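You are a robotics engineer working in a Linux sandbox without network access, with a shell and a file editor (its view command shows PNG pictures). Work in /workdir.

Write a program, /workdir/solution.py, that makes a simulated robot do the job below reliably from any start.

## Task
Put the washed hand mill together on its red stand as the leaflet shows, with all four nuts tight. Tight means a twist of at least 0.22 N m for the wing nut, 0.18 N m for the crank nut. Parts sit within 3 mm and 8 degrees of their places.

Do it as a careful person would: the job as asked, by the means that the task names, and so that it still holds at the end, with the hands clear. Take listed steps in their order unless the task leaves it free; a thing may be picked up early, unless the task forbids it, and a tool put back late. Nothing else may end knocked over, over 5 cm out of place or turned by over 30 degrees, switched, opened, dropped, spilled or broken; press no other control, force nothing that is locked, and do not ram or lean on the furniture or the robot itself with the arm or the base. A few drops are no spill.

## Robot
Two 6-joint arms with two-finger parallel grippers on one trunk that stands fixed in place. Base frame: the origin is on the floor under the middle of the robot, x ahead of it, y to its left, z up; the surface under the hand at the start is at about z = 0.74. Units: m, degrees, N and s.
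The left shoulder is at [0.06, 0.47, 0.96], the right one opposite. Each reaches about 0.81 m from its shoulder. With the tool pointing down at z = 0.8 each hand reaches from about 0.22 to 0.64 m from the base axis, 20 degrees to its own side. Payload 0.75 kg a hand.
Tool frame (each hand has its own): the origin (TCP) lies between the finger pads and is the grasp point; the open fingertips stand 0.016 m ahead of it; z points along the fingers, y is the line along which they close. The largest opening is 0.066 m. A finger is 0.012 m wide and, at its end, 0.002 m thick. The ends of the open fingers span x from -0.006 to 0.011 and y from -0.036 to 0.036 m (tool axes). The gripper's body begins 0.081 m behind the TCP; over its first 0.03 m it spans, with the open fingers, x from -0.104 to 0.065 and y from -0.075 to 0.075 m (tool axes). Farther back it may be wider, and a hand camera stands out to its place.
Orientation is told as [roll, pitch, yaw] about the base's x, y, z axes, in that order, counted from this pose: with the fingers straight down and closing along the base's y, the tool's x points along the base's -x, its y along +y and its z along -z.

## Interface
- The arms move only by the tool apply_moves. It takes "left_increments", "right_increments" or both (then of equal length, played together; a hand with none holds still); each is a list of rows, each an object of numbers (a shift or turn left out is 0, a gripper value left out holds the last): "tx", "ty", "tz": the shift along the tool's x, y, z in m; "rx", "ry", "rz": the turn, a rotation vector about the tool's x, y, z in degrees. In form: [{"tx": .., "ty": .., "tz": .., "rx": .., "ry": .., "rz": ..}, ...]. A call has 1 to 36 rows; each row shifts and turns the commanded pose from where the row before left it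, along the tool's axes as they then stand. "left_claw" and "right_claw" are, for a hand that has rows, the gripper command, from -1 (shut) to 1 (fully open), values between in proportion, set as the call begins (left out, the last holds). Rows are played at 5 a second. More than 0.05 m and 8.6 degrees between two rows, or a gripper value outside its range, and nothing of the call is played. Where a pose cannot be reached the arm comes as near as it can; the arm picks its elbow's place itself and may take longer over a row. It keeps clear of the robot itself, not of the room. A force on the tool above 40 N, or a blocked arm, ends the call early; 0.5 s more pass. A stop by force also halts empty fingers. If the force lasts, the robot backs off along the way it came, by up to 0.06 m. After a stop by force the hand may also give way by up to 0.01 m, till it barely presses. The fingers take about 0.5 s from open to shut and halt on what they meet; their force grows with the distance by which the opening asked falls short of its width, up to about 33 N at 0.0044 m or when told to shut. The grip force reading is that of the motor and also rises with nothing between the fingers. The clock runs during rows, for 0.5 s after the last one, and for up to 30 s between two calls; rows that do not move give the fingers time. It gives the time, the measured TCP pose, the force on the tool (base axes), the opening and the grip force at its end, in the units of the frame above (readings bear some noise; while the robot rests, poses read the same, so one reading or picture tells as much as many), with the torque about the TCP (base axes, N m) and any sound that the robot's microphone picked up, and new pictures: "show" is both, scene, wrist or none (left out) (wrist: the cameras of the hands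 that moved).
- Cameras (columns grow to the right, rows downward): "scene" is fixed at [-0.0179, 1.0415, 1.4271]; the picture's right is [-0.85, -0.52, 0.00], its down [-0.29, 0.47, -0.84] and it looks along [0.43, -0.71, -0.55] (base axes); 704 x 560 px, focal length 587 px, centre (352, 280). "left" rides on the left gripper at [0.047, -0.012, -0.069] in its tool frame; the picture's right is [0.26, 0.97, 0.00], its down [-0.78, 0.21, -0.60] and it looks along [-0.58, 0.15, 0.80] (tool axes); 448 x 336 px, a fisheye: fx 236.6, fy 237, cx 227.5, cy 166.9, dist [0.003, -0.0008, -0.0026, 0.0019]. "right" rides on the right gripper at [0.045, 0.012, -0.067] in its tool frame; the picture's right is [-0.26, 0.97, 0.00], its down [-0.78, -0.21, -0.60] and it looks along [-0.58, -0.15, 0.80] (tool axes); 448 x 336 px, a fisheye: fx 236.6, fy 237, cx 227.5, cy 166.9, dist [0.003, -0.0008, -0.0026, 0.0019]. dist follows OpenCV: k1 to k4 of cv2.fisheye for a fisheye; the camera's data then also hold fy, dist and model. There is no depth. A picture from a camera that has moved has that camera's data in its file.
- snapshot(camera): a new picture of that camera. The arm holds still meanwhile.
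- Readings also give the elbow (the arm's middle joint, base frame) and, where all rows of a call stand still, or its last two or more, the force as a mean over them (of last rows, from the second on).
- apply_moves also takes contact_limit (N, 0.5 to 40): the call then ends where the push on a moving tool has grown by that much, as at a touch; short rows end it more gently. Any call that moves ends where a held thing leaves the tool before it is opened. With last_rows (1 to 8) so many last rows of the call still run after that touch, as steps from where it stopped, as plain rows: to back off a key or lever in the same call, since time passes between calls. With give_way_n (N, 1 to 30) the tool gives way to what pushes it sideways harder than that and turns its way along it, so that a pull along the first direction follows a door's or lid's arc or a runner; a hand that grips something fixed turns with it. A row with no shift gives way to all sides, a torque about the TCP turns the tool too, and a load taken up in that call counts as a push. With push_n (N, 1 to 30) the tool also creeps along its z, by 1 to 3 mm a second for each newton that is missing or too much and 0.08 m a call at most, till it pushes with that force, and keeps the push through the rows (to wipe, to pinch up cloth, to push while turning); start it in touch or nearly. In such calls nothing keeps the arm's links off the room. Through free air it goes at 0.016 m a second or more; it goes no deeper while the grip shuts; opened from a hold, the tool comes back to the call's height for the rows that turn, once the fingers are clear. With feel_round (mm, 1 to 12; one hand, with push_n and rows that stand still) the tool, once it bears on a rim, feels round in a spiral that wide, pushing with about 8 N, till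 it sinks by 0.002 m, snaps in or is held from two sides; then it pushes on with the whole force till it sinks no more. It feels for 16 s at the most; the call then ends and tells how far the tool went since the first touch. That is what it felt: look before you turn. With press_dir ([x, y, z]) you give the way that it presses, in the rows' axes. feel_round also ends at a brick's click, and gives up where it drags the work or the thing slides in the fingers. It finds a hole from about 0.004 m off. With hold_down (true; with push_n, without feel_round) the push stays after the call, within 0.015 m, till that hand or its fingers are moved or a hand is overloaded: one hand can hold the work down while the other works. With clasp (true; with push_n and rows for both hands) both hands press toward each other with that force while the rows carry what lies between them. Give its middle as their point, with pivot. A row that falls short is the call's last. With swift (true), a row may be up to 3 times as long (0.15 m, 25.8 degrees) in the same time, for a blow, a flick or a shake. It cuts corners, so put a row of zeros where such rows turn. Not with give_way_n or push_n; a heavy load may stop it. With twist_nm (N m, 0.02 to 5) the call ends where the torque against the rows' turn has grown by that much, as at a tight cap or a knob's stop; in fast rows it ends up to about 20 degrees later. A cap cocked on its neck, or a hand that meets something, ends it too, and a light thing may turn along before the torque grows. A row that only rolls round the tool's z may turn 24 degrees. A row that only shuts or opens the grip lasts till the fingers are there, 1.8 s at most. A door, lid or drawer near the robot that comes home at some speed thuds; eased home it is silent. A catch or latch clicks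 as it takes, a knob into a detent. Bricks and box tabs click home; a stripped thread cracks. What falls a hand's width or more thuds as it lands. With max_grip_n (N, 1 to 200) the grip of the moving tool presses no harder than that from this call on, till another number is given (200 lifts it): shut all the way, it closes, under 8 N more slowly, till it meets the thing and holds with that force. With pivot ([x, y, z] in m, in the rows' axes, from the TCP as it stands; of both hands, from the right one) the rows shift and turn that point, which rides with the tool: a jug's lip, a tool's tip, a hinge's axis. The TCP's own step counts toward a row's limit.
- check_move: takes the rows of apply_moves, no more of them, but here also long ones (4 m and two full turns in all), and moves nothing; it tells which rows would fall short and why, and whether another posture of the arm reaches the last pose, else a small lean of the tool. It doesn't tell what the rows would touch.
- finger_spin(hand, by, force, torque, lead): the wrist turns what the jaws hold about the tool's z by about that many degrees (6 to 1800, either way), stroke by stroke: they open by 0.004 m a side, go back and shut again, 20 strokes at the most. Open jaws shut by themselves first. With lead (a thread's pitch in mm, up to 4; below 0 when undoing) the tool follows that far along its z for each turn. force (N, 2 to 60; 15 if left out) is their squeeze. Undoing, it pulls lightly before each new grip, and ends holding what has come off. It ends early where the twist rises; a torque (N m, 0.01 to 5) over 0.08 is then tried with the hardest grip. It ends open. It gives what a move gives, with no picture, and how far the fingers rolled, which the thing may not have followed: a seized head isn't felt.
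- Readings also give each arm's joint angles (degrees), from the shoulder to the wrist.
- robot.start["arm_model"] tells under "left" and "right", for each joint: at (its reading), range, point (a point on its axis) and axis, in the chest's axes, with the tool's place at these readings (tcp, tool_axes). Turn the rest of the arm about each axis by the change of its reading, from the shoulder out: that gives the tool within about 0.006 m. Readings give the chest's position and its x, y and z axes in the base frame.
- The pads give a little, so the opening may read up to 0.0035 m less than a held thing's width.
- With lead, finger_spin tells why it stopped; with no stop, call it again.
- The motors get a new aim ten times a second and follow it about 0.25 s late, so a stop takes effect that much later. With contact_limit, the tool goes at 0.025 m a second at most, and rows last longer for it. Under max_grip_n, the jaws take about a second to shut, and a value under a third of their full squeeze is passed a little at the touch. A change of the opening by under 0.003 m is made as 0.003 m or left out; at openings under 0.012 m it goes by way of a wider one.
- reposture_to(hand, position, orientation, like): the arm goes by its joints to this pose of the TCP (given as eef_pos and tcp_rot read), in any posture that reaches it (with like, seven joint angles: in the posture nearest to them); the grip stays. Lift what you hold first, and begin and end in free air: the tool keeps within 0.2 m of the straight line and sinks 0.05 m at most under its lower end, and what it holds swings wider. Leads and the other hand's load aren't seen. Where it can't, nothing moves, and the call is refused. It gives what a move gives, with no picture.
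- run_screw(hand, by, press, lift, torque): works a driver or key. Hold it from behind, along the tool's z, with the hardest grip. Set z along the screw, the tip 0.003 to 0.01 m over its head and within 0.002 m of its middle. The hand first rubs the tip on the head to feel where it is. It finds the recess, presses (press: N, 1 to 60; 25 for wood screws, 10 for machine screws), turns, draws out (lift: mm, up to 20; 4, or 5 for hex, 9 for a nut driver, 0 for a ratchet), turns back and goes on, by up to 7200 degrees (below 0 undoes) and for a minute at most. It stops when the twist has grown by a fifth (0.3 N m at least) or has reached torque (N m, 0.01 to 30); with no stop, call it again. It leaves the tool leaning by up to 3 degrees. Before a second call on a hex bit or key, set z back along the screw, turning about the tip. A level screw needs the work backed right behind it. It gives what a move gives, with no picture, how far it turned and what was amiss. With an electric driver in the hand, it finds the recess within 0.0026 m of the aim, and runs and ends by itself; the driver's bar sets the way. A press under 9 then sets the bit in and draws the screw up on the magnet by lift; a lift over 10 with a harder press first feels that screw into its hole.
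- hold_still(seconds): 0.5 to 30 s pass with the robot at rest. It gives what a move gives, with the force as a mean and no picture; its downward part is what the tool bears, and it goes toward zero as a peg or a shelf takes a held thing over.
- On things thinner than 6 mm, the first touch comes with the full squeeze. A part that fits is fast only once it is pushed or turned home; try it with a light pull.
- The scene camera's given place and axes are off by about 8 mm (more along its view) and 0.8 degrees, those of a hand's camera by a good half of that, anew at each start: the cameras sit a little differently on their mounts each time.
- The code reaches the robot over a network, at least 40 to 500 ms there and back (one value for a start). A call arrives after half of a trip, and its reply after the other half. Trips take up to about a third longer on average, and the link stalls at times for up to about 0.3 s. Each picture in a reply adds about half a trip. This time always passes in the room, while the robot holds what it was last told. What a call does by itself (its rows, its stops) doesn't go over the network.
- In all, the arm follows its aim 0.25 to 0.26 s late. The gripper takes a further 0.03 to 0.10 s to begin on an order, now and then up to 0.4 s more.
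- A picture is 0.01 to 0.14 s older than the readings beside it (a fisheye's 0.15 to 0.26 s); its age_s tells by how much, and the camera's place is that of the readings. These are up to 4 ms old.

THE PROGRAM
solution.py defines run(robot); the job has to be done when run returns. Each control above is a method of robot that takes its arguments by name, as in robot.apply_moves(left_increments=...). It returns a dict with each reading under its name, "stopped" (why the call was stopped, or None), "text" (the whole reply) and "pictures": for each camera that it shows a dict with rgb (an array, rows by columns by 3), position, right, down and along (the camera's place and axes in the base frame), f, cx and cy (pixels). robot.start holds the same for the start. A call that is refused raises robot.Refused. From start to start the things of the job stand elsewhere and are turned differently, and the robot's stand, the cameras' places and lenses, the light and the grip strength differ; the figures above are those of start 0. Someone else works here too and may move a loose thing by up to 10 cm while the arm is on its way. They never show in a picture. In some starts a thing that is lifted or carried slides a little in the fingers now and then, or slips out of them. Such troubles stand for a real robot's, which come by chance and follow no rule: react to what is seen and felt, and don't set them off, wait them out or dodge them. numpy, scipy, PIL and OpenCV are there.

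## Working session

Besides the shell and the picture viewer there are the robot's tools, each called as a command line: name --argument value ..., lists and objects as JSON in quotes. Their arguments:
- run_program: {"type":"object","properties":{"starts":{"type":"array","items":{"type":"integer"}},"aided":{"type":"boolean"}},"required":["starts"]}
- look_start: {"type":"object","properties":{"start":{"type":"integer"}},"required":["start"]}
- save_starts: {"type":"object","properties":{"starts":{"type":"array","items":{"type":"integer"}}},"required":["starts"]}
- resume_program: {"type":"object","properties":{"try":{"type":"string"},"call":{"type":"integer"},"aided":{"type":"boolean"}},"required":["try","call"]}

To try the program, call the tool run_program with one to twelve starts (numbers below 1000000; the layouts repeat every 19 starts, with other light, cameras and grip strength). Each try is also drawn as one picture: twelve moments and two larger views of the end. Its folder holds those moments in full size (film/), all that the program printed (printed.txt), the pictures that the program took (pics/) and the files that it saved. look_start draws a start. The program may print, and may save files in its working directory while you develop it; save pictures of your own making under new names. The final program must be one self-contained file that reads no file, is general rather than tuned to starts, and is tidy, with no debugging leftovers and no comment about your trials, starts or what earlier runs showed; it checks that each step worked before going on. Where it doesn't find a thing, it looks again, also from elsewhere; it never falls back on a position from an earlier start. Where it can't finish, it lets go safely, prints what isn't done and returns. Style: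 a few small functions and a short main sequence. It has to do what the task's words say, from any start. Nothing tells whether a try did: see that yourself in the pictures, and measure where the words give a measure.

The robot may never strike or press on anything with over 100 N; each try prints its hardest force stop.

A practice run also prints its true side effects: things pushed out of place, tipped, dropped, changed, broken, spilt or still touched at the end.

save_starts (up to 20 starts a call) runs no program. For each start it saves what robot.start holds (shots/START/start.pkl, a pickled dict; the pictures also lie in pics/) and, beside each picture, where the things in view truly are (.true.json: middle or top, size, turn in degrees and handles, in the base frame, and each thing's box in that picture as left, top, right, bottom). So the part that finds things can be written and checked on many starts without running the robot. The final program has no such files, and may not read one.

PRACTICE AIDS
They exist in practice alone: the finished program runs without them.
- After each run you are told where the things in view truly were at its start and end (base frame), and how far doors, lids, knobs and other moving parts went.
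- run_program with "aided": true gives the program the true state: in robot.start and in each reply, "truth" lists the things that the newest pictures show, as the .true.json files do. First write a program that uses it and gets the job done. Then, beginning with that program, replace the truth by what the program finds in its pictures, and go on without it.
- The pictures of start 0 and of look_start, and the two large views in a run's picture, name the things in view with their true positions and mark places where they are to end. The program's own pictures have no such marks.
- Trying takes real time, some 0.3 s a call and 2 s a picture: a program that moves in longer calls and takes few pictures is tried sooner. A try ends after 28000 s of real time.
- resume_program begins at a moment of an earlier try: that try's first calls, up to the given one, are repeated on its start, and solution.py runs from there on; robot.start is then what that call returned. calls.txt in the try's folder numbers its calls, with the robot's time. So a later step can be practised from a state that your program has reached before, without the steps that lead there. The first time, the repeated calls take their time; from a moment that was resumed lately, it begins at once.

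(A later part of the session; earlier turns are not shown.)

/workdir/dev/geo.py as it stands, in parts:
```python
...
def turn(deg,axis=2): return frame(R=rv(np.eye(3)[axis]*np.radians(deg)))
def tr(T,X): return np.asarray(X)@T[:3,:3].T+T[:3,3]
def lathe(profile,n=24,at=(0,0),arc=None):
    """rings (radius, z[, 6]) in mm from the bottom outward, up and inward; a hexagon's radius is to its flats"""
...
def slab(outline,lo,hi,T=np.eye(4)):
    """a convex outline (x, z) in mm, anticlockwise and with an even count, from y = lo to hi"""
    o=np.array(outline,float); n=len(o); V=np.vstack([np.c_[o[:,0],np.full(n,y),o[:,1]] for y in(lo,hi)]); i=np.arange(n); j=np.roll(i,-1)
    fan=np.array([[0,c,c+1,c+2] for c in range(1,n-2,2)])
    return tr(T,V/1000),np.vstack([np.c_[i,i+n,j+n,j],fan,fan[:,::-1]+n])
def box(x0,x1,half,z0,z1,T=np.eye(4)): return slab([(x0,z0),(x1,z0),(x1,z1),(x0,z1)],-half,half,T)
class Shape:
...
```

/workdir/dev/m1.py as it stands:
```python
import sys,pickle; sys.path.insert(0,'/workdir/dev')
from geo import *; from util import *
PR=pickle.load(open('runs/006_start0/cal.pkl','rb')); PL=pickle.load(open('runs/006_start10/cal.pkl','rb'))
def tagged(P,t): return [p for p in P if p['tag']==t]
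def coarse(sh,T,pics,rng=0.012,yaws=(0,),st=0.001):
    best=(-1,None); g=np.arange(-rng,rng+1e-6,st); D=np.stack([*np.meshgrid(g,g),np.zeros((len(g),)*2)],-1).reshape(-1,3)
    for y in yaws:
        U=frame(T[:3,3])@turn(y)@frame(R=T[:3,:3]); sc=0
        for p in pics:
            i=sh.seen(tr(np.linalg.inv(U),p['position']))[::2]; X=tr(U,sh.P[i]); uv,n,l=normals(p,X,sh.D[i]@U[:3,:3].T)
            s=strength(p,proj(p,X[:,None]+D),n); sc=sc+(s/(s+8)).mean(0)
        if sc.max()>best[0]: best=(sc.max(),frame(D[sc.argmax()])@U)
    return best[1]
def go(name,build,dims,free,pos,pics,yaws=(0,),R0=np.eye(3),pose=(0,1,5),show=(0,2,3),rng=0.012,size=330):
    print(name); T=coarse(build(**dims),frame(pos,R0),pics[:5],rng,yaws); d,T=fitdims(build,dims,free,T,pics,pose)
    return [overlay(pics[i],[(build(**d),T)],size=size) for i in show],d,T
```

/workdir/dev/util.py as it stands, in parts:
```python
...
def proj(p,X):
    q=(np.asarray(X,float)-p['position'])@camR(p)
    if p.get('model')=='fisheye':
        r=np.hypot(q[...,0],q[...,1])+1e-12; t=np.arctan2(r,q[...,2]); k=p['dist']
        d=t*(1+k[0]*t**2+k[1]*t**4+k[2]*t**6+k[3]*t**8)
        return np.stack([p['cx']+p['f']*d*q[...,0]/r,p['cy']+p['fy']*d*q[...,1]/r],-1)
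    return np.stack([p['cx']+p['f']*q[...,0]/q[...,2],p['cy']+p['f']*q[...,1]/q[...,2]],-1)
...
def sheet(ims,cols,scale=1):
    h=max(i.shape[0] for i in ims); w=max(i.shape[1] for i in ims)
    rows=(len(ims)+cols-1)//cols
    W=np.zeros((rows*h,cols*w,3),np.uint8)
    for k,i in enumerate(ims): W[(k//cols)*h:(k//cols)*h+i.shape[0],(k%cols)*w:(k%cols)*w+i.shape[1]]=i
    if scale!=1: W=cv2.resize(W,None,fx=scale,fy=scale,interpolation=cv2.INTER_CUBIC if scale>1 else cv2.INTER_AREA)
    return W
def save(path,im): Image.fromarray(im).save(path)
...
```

View /workdir/start0/pics/000_scene.png

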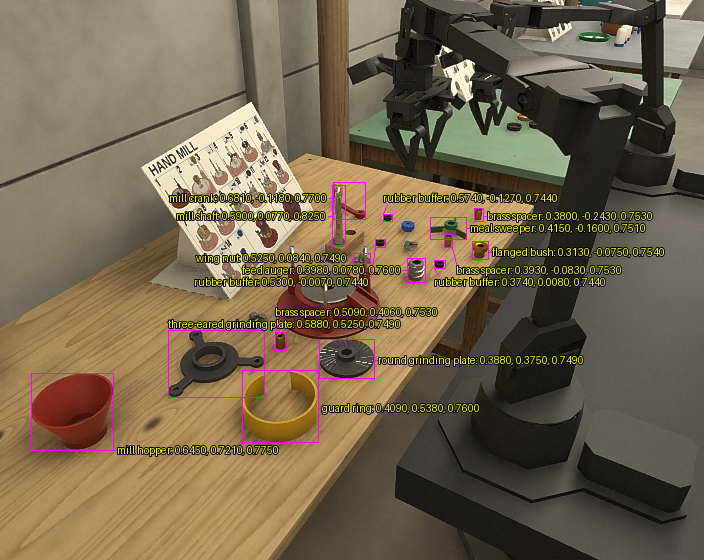

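View /workdir/tmp/leaf.png

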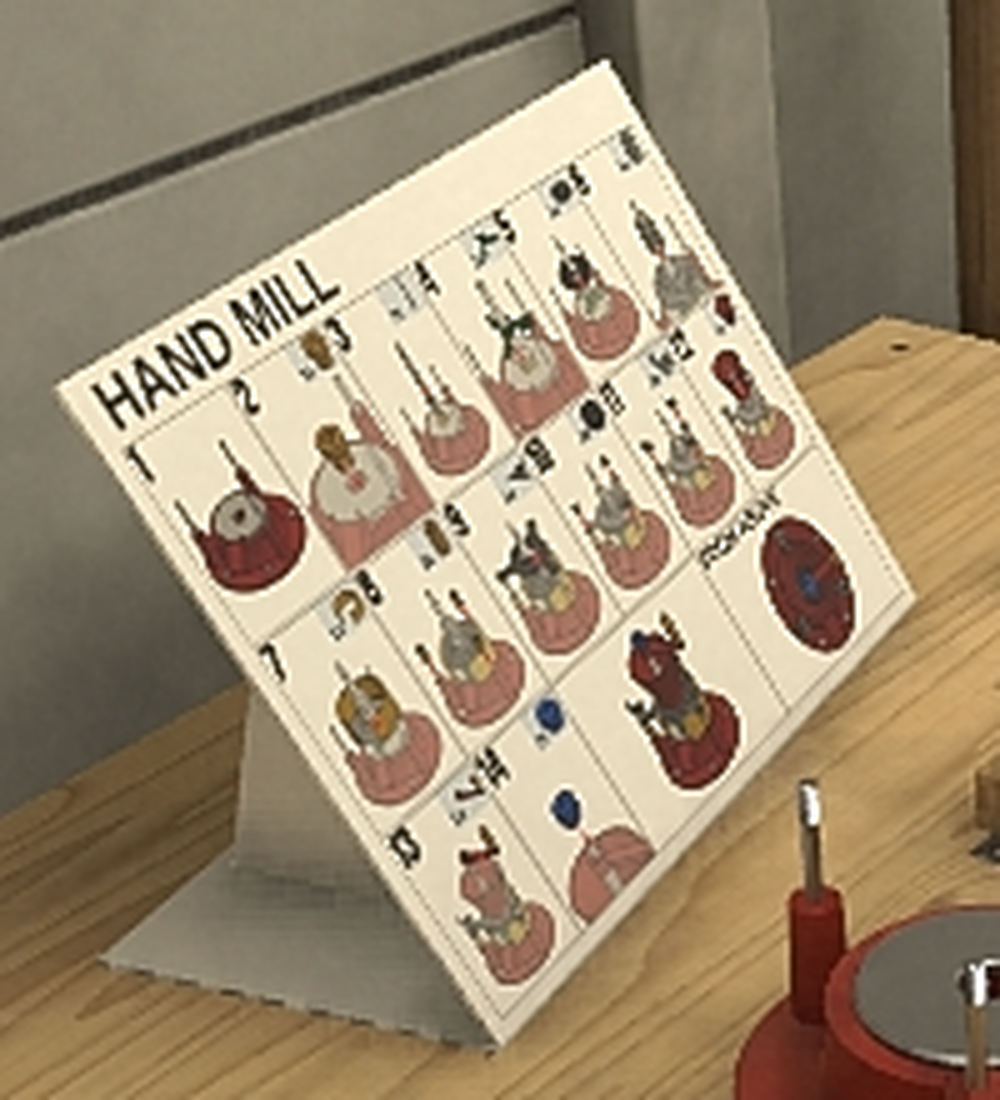

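```bash
cd /workdir; cat > tmp/v1.py <<'E'
exec(open('/workdir/dev/m1.py').read())
from collections import Counter
print(Counter(p['tag'] for p in PL),Counter(p['tag'] for p in PR))
def crop(p,c,rad,size=330):
    u=proj(p,np.array(c)); d=np.linalg.norm(np.array(c)-p['position']); s=size/(2*rad/d*237)
    M=np.array([[s,0,size/2-u[0]*s],[0,s,size/2-u[1]*s]]); return cv2.warpAffine(p['rgb'],M,(size,size),flags=cv2.INTER_CUBIC)
for t in tagged(PL,'wing nut')[0]['truth']: print(t)
ims=[crop(p,[0.4514,0.2664,0.79],0.11,400) for p in tagged(PL,'stand')[:8]]
save('tmp/a.png',sheet(ims,4))
E
python3 tmp/v1.py
```

```text
Counter({'stand': 15, 'mill hopper': 6, 'wing nut': 6, 'shaft': 6, 'round grinding plate': 5, 'three-eared grinding plate': 5, 'guard ring': 5}) Counter({'auger': 6, 'buffer': 6, 'wing nut': 6, 'nut': 6, 'crank': 6, 'bush': 5, 'sweeper': 5, 'spacer': 5})
{'name': 'flanged bush', 'centre': [0.322, -0.166, 0.754], 'size': [0.034, 0.032, 0.028], 'yaw': -43.0, 'tilt': 0, 'foot_top_z': [0.74, 0.768]}
{'name': 'mill shaft', 'centre': [0.54, 0.077, 0.825], 'size': [0.028, 0.028, 0.163], 'yaw': -90.0, 'tilt': 0, 'foot_top_z': [0.744, 0.907]}
{'name': 'meal sweeper', 'centre': [0.583, 0.184, 0.751], 'size': [0.087, 0.075, 0.023], 'yaw': -172.0, 'tilt': 0, 'foot_top_z': [0.74, 0.763]}
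{'name': 'round grinding plate', 'centre': [0.344, 0.395, 0.749], 'size': [0.096, 0.096, 0.018], 'yaw': 156.0, 'tilt': 0, 'foot_top_z': [0.74, 0.758]}
{'name': 'feed auger', 'centre': [0.547, -0.178, 0.76], 'size': [0.036, 0.036, 0.04], 'yaw': -26.0, 'tilt': 0, 'foot_top_z': [0.74, 0.78]}
{'name': 'guard ring', 'centre': [0.335, 0.603, 0.76], 'size': [0.115, 0.111, 0.04], 'yaw': 169.0, 'tilt': 0, 'foot_top_z': [0.74, 0.78]}
{'name': 'three-eared grinding plate', 'centre': [0.609, 0.496, 0.749], 'size': [0.166, 0.147, 0.019], 'yaw': -149.0, 'tilt': 0, 'foot_top_z': [0.74, 0.759]}
{'name': 'brass spacer', 'centre': [0.327, -0.228, 0.753], 'size': [0.018, 0.018, 0.026], 'yaw': 64.0, 'tilt': 0, 'foot_top_z': [0.74, 0.766]}
{'name': 'rubber buffer', 'centre': [0.368, -0.057, 0.744], 'size': [0.022, 0.022, 0.009], 'yaw': -44.0, 'tilt': 0, 'foot_top_z': [0.74, 0.749]}
{'name': 'brass spacer', 'centre': [0.494, -0.217, 0.753], 'size': [0.018, 0.018, 0.026], 'yaw': -169.0, 'tilt': 0, 'foot_top_z': [0.74, 0.766]}
{'name': 'rubber buffer', 'centre': [0.437, -0.104, 0.744], 'size': [0.022, 0.022, 0.009], 'yaw': -107.0, 'tilt': 0, 'foot_top_z': [0.74, 0.749]}
{'name': 'brass spacer', 'centre': [0.292, 0.161, 0.753], 'size': [0.018, 0.018, 0.026], 'yaw': -17.0, 'tilt': 0, 'foot_top_z': [0.74, 0.766]}
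{'name': 'rubber buffer', 'centre': [0.492, -0.108, 0.744], 'size': [0.022, 0.022, 0.009], 'yaw': -5.0, 'tilt': 0, 'foot_top_z': [0.74, 0.749]}
{'name': 'mill hopper', 'centre': [0.592, 0.712, 0.775], 'size': [0.112, 0.112, 0.07], 'yaw': -74.0, 'tilt': 0, 'foot_top_z': [0.74, 0.81]}
{'name': 'mill crank', 'centre': [0.567, -0.02, 0.772], 'size': [0.115, 0.026, 0.06], 'yaw': 15.0, 'tilt': 2, 'foot_top_z': [0.74, 0.803]}
{'name': 'wing nut', 'centre': [0.364, 0.048, 0.749], 'size': [0.039, 0.018, 0.023], 'yaw': 77.0, 'tilt': 90, 'foot_top_z': [0.74, 0.758]}
```

View /workdir/tmp/a.png

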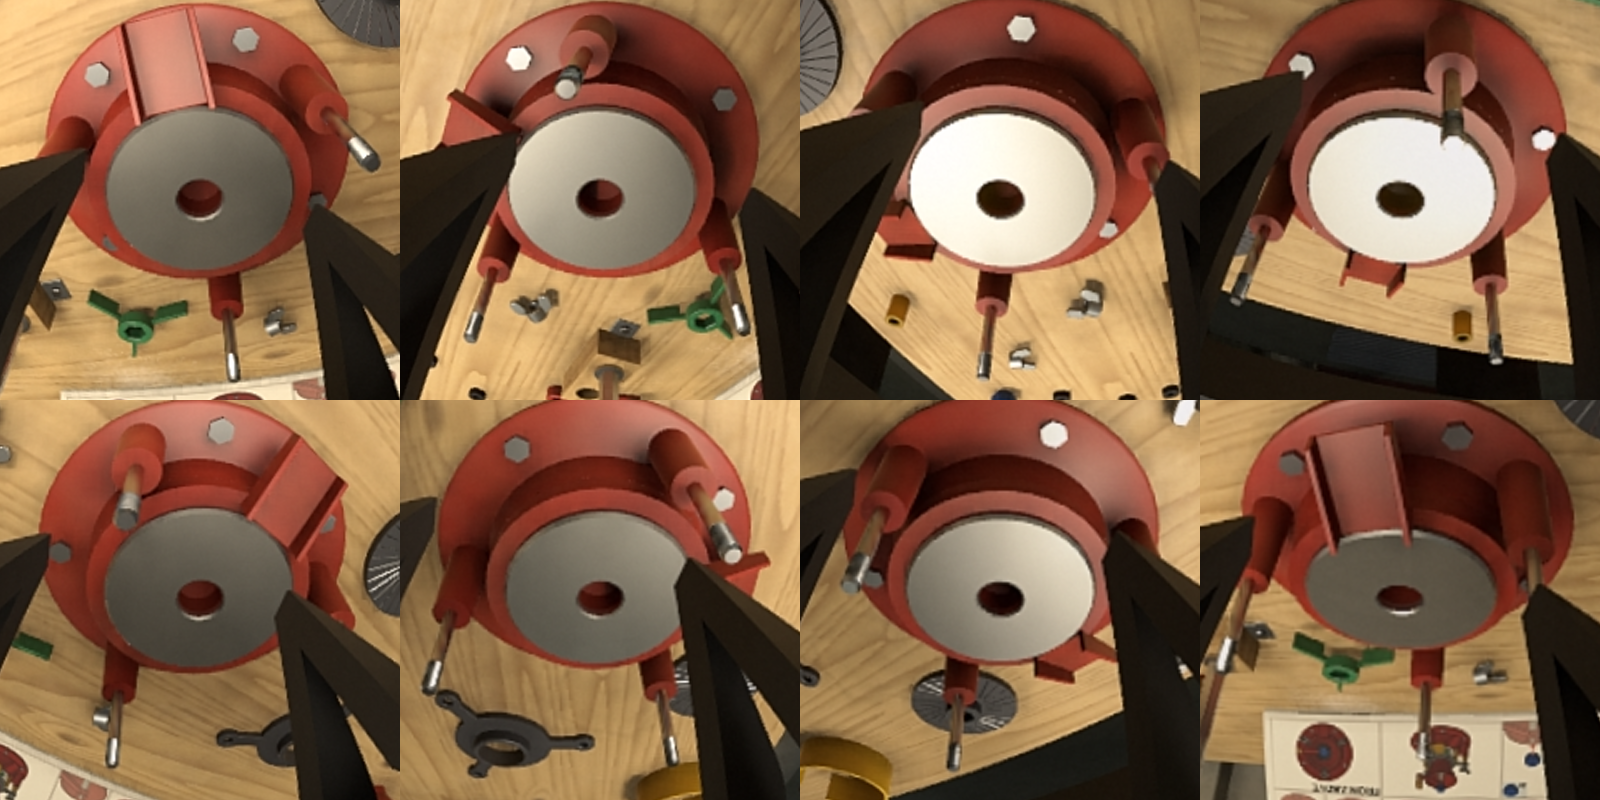

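```bash
cd /workdir; cat >> dev/m1.py <<'E'
def crop(p,c,rad,size=330):
    u=proj(p,np.array(c)); d=np.linalg.norm(np.array(c)-p['position']); s=size/(2*rad/d*237)
    M=np.array([[s,0,size/2-u[0]*s],[0,s,size/2-u[1]*s]]); return cv2.warpAffine(p['rgb'],M,(size,size),flags=cv2.INTER_CUBIC)
E
cat > tmp/v1.py <<'E'
exec(open('/workdir/dev/m1.py').read())
ims=[]
for t,c,r in (('round grinding plate',[0.344,0.395,0.749],0.06),('three-eared grinding plate',[0.609,0.496,0.749],0.11),('guard ring',[0.335,0.603,0.76],0.075),('mill hopper',[0.592,0.712,0.775],0.075),('wing nut',[0.364,0.048,0.749],0.028)):
    ims+=[crop(p,c,r,300) for p in tagged(PL,t)[:5]]
save('tmp/a.png',sheet(ims,5))
E
python3 tmp/v1.py
```

```text
(no output)
```

View /workdir/tmp/a.png

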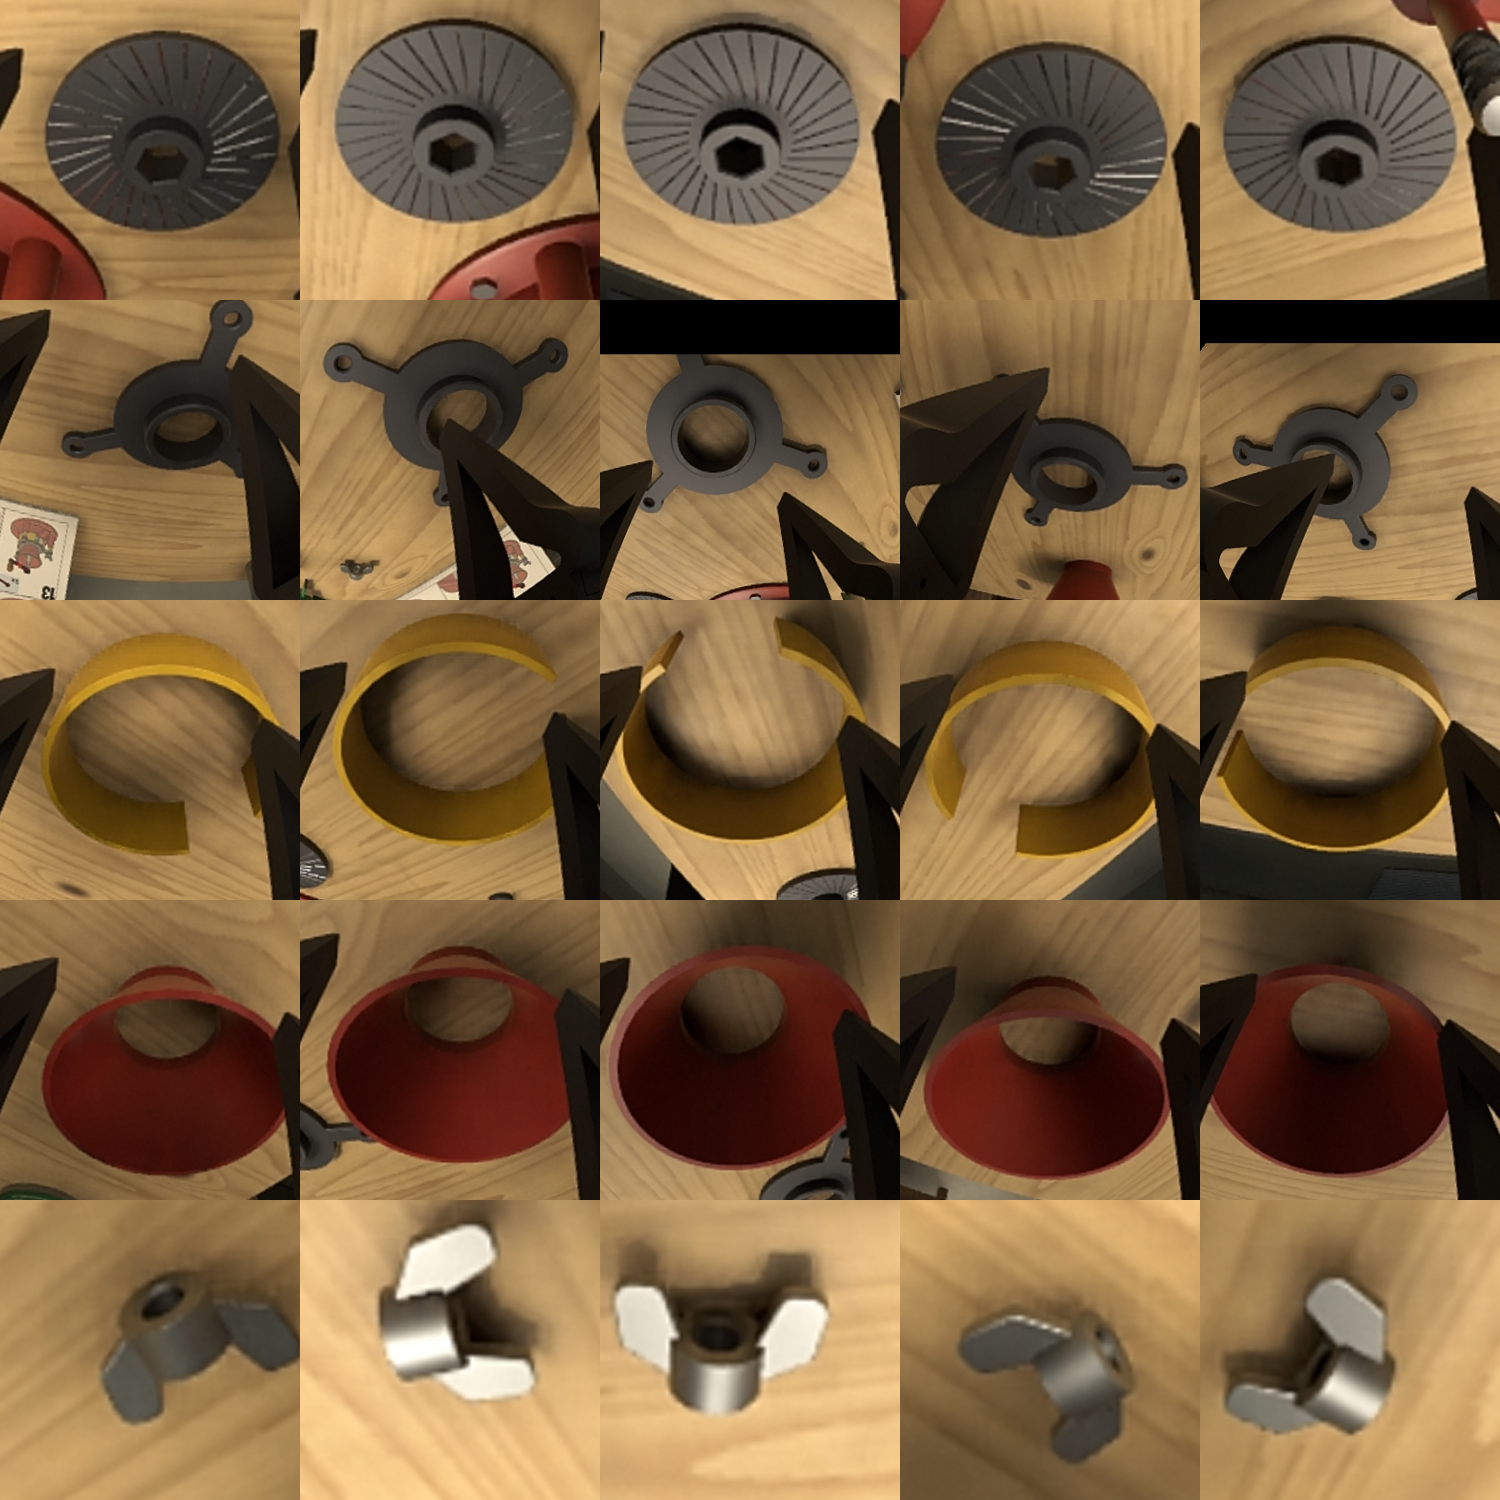

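```bash
cd /workdir; cat > tmp/f3.py <<'E'
exec(open('/workdir/dev/m1.py').read())
ims=[]
c=lambda r,a:(r*np.cos(np.radians(a)),r*np.sin(np.radians(a)))
def rplate(hx,ro,t,t2,rh,h): return Shape(lathe([(hx,0,6),(ro,0),(ro,t),(rh,t2),(rh,h),(hx,h,6)],48))
d=dict(hx=8.5,ro=48,t=8,t2=8,rh=16,h=18); ims+=go('rplate',rplate,d,list(d),[0.344,0.395,0.74],tagged(PL,'round grinding plate'),range(0,60,6),show=(0,1,2))[0]
def eplate(ri,ro,t,rc,h,R,re,rh,w,te): return Shape(lathe([(ri,0),(ro,0),(ro,t),(rc,t),(rc,h),(ri,h)],48),*[lathe([(rh,0),(re,0),(re,te),(rh,te)],24,c(R,a)) for a in(0,120,240)],*[box(ro-2,R-re+3,w,0,te,turn(a)) for a in(0,120,240)])
d=dict(ri=22,ro=48,t=8,rc=27,h=19,R=82,re=12,rh=5,w=7.5,te=7); ims+=go('eplate',eplate,d,list(d),[0.609,0.496,0.74],tagged(PL,'three-eared grinding plate'),range(-160,-140,3),show=(1,2,4),rng=0.03)[0]
def guard(ri,ro,h,a): return Shape(lathe([(ri,0),(ro,0),(ro,h),(ri,h)],48,arc=(a-180,180-a)))
d=dict(ri=53.5,ro=57.5,h=40,a=21); ims+=go('guard',guard,d,list(d),[0.335,0.603,0.74],tagged(PL,'guard ring'),range(0,360,10),show=(0,1,2))[0]
def hopper(ri,ro,zn,zi,rt,rti,h): return Shape(lathe([(ri,0),(ro,0),(ro,zn),(rt,h),(rti,h),(ri,zi)],48))
d=dict(ri=28,ro=31,zn=10,zi=10,rt=56,rti=53,h=70); ims+=go('hopper',hopper,d,list(d),[0.592,0.712,0.74],tagged(PL,'mill hopper'),pose=(0,1),show=(0,1,5))[0]
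def wing(ri,ro,h,t,x1,z1,x2,z2,x3,z3,x4,z4,z0,x5):
    o=[(ro-1,z0),(x1,z1),(x2,z2),(x3,z3),(x4,z4),(x5,h-1)]
    return Shape(lathe([(ri,0),(ro,0),(ro,h),(ri,h)],24),slab(o,-t,t),slab(o,-t,t,turn(180)),step=0.001)
d=dict(ri=4,ro=9,h=12,t=1.5,x1=18,z1=10,x2=19.5,z2=20,x3=17,z3=23,x4=12,z4=22,z0=2,x5=6.5)
best=None
P=tagged(PL,'wing nut')
for yaw in (77,-103):
    R0=(turn(yaw)@turn(90,0))[:3,:3]; pos=np.array([0.364,0.048,0.749])-R0@[0,0,0.0115]
    im,dd,T=go('wing',wing,d,list(d),pos,P,range(-6,7,3),R0=R0,pose=range(6),show=(1,2,4),rng=0.004); ims+=im; print(T)
save('tmp/a.png',sheet(ims,6,0.8))
E
python3 tmp/f3.py
```

```text
rplate
  pose [0.3444 0.3999 0.74  ] yaw 36.1 tilt 0.0 support 0.78 rms 0.31 {'hx': 8.93, 'ro': 47.99, 't': 7.32, 't2': 6.84, 'rh': 15.57, 'h': 17.32}
eplate
  pose [0.5969 0.5218 0.74  ] yaw -160.5 tilt 0.0 support 0.35 rms 0.43 {'ri': 23.93, 'ro': 49.93, 't': 7.06, 'rc': 29.11, 'h': 18.48, 'R': 84.16, 're': 14.57, 'rh': 5.13, 'w': 9.16, 'te': 7.9}
guard
  pose [0.3333 0.6104 0.74  ] yaw -100.6 tilt 0.0 support 0.78 rms 0.31 {'ri': 54.08, 'ro': 57.89, 'h': 39.78, 'a': 23.08}
hopper
  pose [0.5884 0.7204 0.74  ] yaw 0.0 tilt 0.0 support 0.75 rms 0.36 {'ri': 29.8, 'ro': 32.92, 'zn': 12.06, 'zi': 12.9, 'rt': 55.81, 'rti': 55.91, 'h': 69.87}
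wing
  pose [0.3571 0.0561 0.7499] yaw 77.3 tilt 87.4 support 0.69 rms 0.51 {'ri': 4.25, 'ro': 8.41, 'h': 11.46, 't': 0.17, 'x1': 17.75, 'z1': 8.96, 'x2': 19.25, 'z2': 19.5, 'x3': 17.16, 'z3': 22.07, 'x4': 11.11, 'z4': 21.92, 'z0': 1.65, 'x5': 6.72}
[[ 0.21932863 -0.0457817   0.97457631  0.35708503]
 [ 0.97564607  0.00710499 -0.21923562  0.0561347 ]
 [ 0.00311262  0.9989262   0.04622507  0.74988607]
 [ 0.          0.          0.          1.        ]]
wing
  pose [0.375  0.0436 0.7468] yaw -98.1 tilt 78.2 support 0.32 rms 0.63 {'ri': 2.09, 'ro': 10.02, 'h': 10.16, 't': 3.52, 'x1': 17.63, 'z1': 9.41, 'x2': 18.29, 'z2': 19.63, 'x3': 17.23, 'z3': 20.5, 'x4': 12.45, 'z4': 21.97, 'z0': -0.02, 'x5': 9.63}
[[-0.14000721  0.2099262  -0.96764093  0.37503305]
 [-0.98887619  0.01991928  0.14740113  0.04363951]
 [ 0.05021807  0.9775143   0.20480218  0.74683335]
 [ 0.          0.          0.          1.        ]]
```

View /workdir/tmp/a.png

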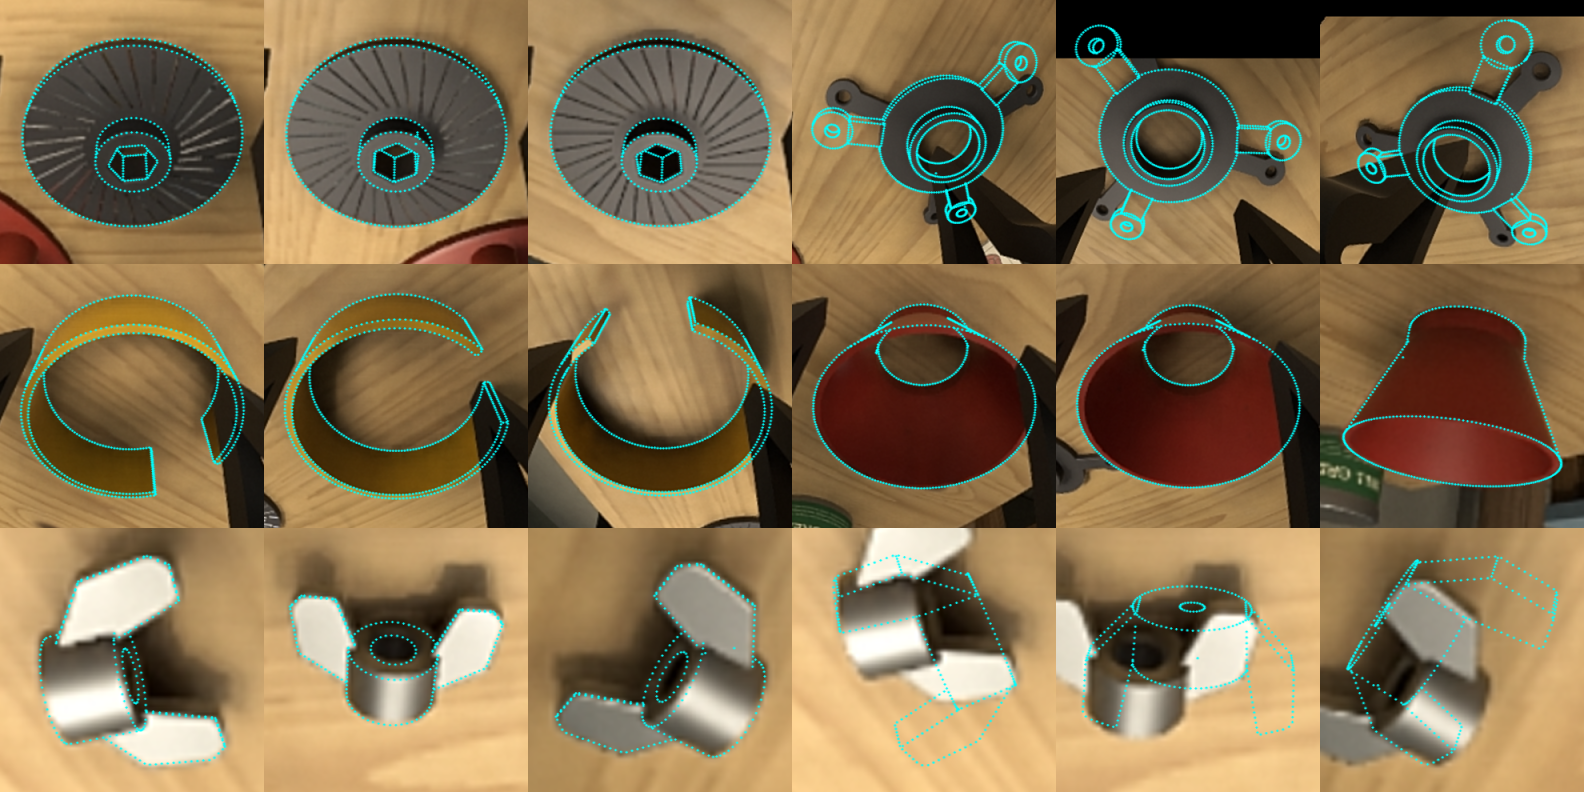

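```bash
cd /workdir; cat > tmp/f4.py <<'E'
exec(open('/workdir/dev/m1.py').read())
ims=[]
c=lambda r,a:(r*np.cos(np.radians(a)),r*np.sin(np.radians(a)))
def eplate(ri,ro,t,rc,h,R,re,rh,w,te): return Shape(lathe([(ri,0),(ro,0),(ro,t),(rc,t),(rc,h),(ri,h)],48),*[lathe([(rh,0),(re,0),(re,te),(rh,te)],24,c(R,a)) for a in(0,120,240)],*[box(ro-2,R-re+3,w,0,te,turn(a)) for a in(0,120,240)])
d=dict(ri=24,ro=50,t=7,rc=29,h=19,R=82,re=12,rh=5,w=7.5,te=7); ims+=go('eplate',eplate,d,list(d),[0.5969,0.5218,0.74],tagged(PL,'three-eared grinding plate'),range(0,120,2),show=(1,2),rng=0.003,size=500)[0]
ims+=[crop(p,[0.54,0.079,0.825],0.11,500) for p in tagged(PL,'shaft')]
ims+=[crop(p,[0.54,0.079,0.825],0.11,500) for p in tagged(PL,'wing nut')[:1]]
save('tmp/a.png',sheet(ims,3))
E
python3 tmp/f4.py
```

```text
eplate
  pose [0.5968 0.5218 0.74  ] yaw 61.5 tilt 0.0 support 0.55 rms 0.38 {'ri': 23.92, 'ro': 49.92, 't': 7.05, 'rc': 29.09, 'h': 18.46, 'R': 82.1, 're': 11.99, 'rh': 5.3, 'w': 7.71, 'te': 6.56}
```

View /workdir/tmp/a.png

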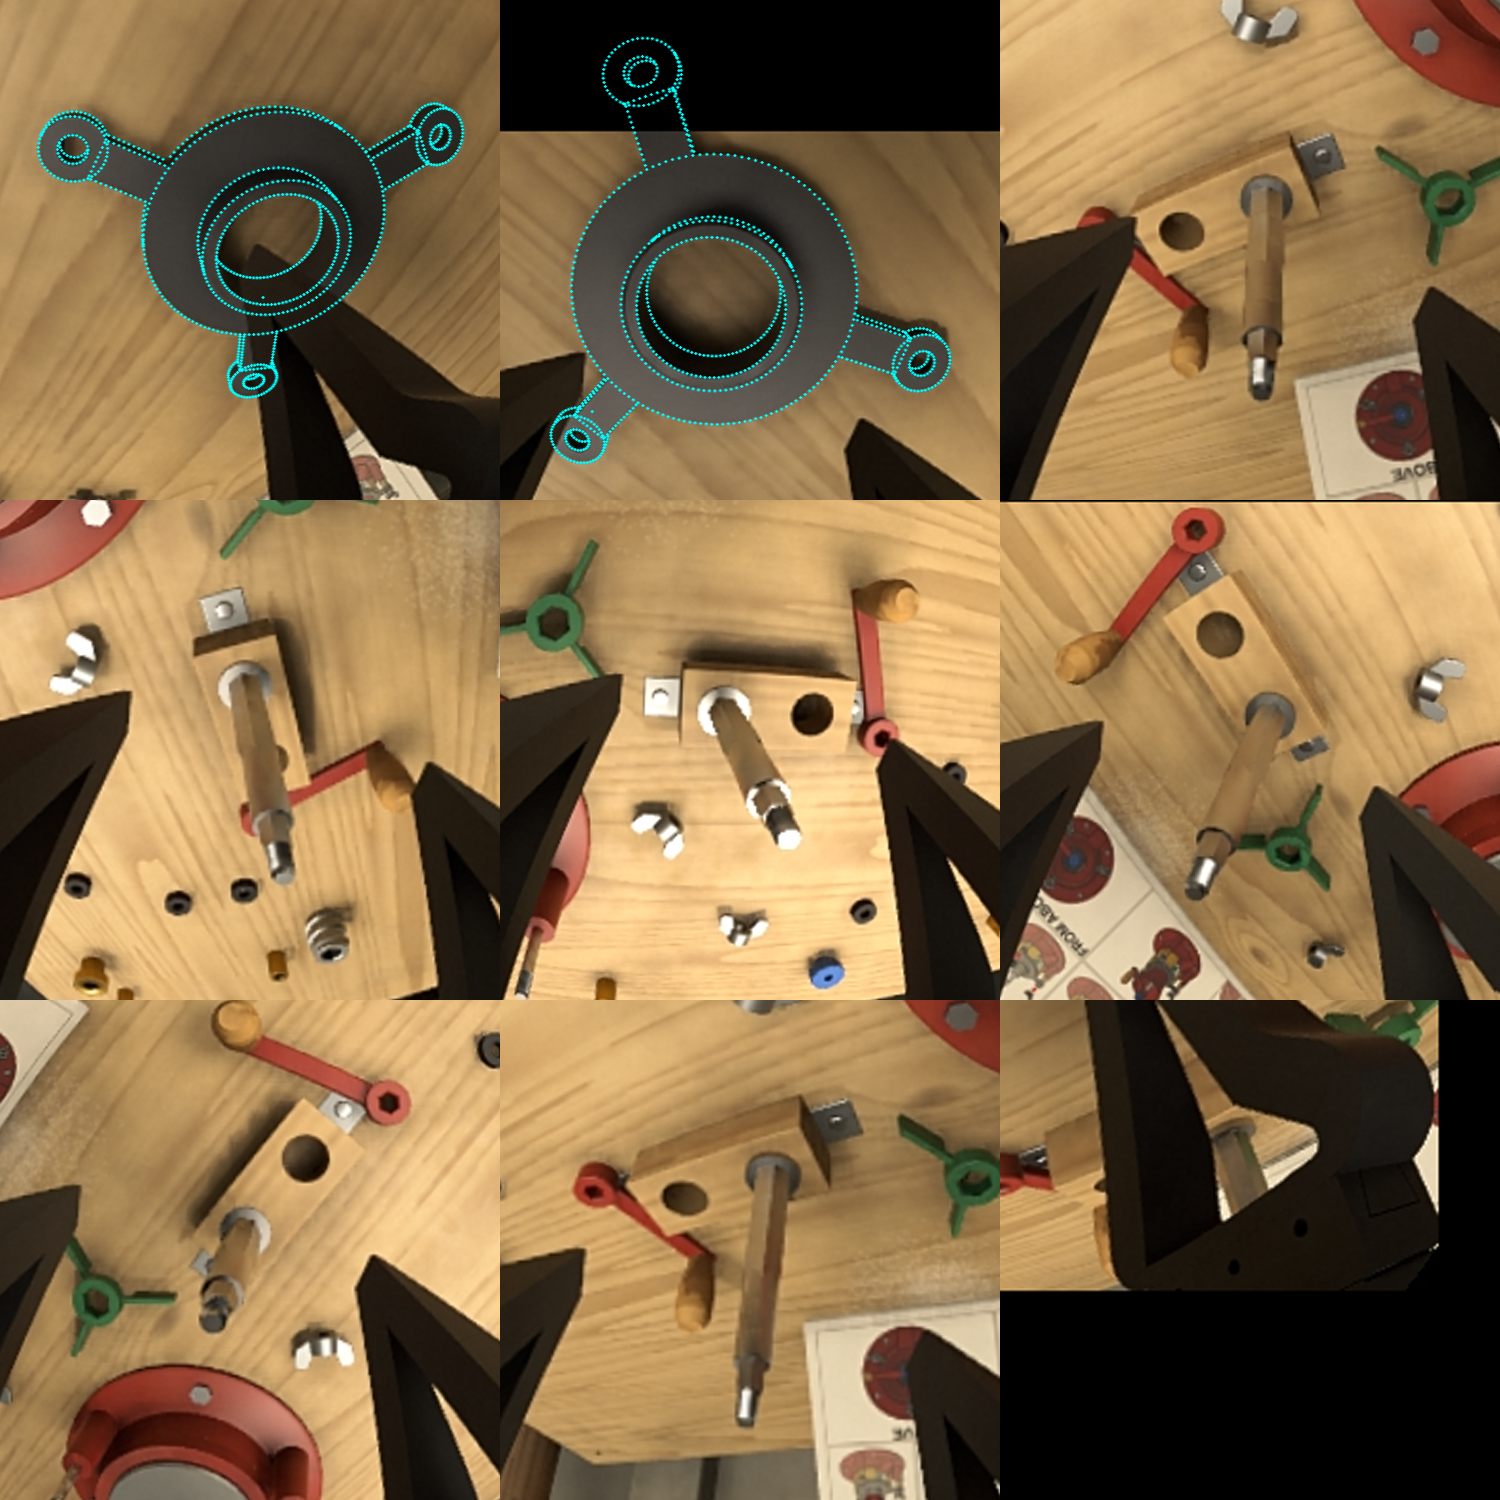

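```bash
cd /workdir; cat > tmp/f5.py <<'E'
exec(open('/workdir/dev/m1.py').read())
ims=[]
c=lambda r,a:(r*np.cos(np.radians(a)),r*np.sin(np.radians(a)))
P=tagged(PL,'shaft')
def block(x0,x1,w,h,xh,rh,rc,hc): return Shape(box(x0,x1,w,0,h),lathe([(rh,h-0.01),(rh+.01,h-0.01),(rh+0.01,h+0.01),(rh,h+0.01)],24,(xh,0)),lathe([(0,h),(rc,h),(rc,h+hc),(0,h+hc)],24))
for h in (28,34,40):
    d=dict(x0=-22,x1=68,w=22,h=h,xh=46,rh=11.5,rc=14,hc=4); im,d,T=go('block',block,d,list(d),[0.54,0.079,0.74],P,(-90,),show=(0,),rng=0.008,size=400); ims+=im
def shaft(rc,z0,z1,hx,z2,h2,z3,rt,z4): return Shape(lathe([(0,z0),(rc,z0),(rc,z1),(hx,z1,6),(hx,z2,6),(h2,z2,6),(h2,z3,6),(rt,z3),(rt,z4),(0,z4)],36))
for yaw in (-90,-60):
    d=dict(rc=14,z0=34,z1=38,hx=8,z2=137,h2=5,z3=150,rt=4,z4=167); im,d,T2=go('shaft',shaft,d,list(d),T[:3,3],P,(yaw,),show=(0,3,5),rng=0.001,size=400); ims+=im
def crank(hx,ro,h,t,w,L,rk,zk,a): 
    V,Q=lathe([(hx,0,6),(ro,0),(ro,h),(hx,h,6)],36)
    return Shape((tr(turn(a),V),Q),box(ro-2,L+6,w,0,t),lathe([(0,t),(6,t),(rk,zk),(8,58),(0,60)],24,at=(L,0)))
for a in (0,30):
    d=dict(hx=5.8,ro=13,h=13.5,t=5.5,w=6.7,L=90,rk=12.8,zk=39,a=a); ims+=go('crank',crank,d,list(d),[0.681-0.044*0.94,-0.118+0.044*0.34,0.74],tagged(PR,'crank'),range(-30,-10,2),show=(1,),size=400)[0]
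save('tmp/a.png',sheet(ims,4))
E
python3 tmp/f5.py
```

```text
block
  pose [0.5434 0.0842 0.74  ] yaw -89.4 tilt 0.0 support 0.71 rms 0.31 {'x0': -12.29, 'x1': 76.73, 'w': 22.07, 'h': 29.81, 'xh': 51.9, 'rh': 12.9, 'rc': 14.16, 'hc': 3.69}
block
  pose [0.5434 0.0842 0.74  ] yaw -89.3 tilt 0.0 support 0.77 rms 0.30 {'x0': -23.02, 'x1': 76.72, 'w': 22.03, 'h': 29.81, 'xh': 51.89, 'rh': 12.9, 'rc': 14.19, 'hc': 3.22}
block
  pose [0.5434 0.0842 0.74  ] yaw -89.3 tilt 0.0 support 0.77 rms 0.30 {'x0': -23.02, 'x1': 76.72, 'w': 22.03, 'h': 29.81, 'xh': 51.89, 'rh': 12.9, 'rc': 14.19, 'hc': 3.26}
shaft
  pose [0.5435 0.0841 0.74  ] yaw -89.8 tilt 0.0 support 0.66 rms 0.52 {'rc': 14.34, 'z0': 33.69, 'z1': 32.28, 'hx': 7.53, 'z2': 142.43, 'h2': 4.72, 'z3': 154.76, 'rt': 4.07, 'z4': 165.75}
shaft
  pose [0.5435 0.0841 0.74  ] yaw -89.8 tilt 0.0 support 0.67 rms 0.53 {'rc': 14.34, 'z0': 33.71, 'z1': 32.29, 'hx': 7.53, 'z2': 142.43, 'h2': 4.71, 'z3': 154.76, 'rt': 4.07, 'z4': 165.74}
crank
  pose [ 0.6397 -0.0986  0.74  ] yaw -19.8 tilt 0.0 support 0.71 rms 0.43 {'hx': 5.76, 'ro': 12.84, 'h': 13.31, 't': 5.48, 'w': 6.72, 'L': 89.5, 'rk': 12.62, 'zk': 35.74, 'a': -2.94}
crank
  pose [ 0.6398 -0.0986  0.74  ] yaw -19.7 tilt 0.0 support 0.71 rms 0.43 {'hx': 5.8, 'ro': 12.84, 'h': 13.32, 't': 5.49, 'w': 6.72, 'L': 89.42, 'rk': 12.63, 'zk': 36.04, 'a': 0.29}
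```

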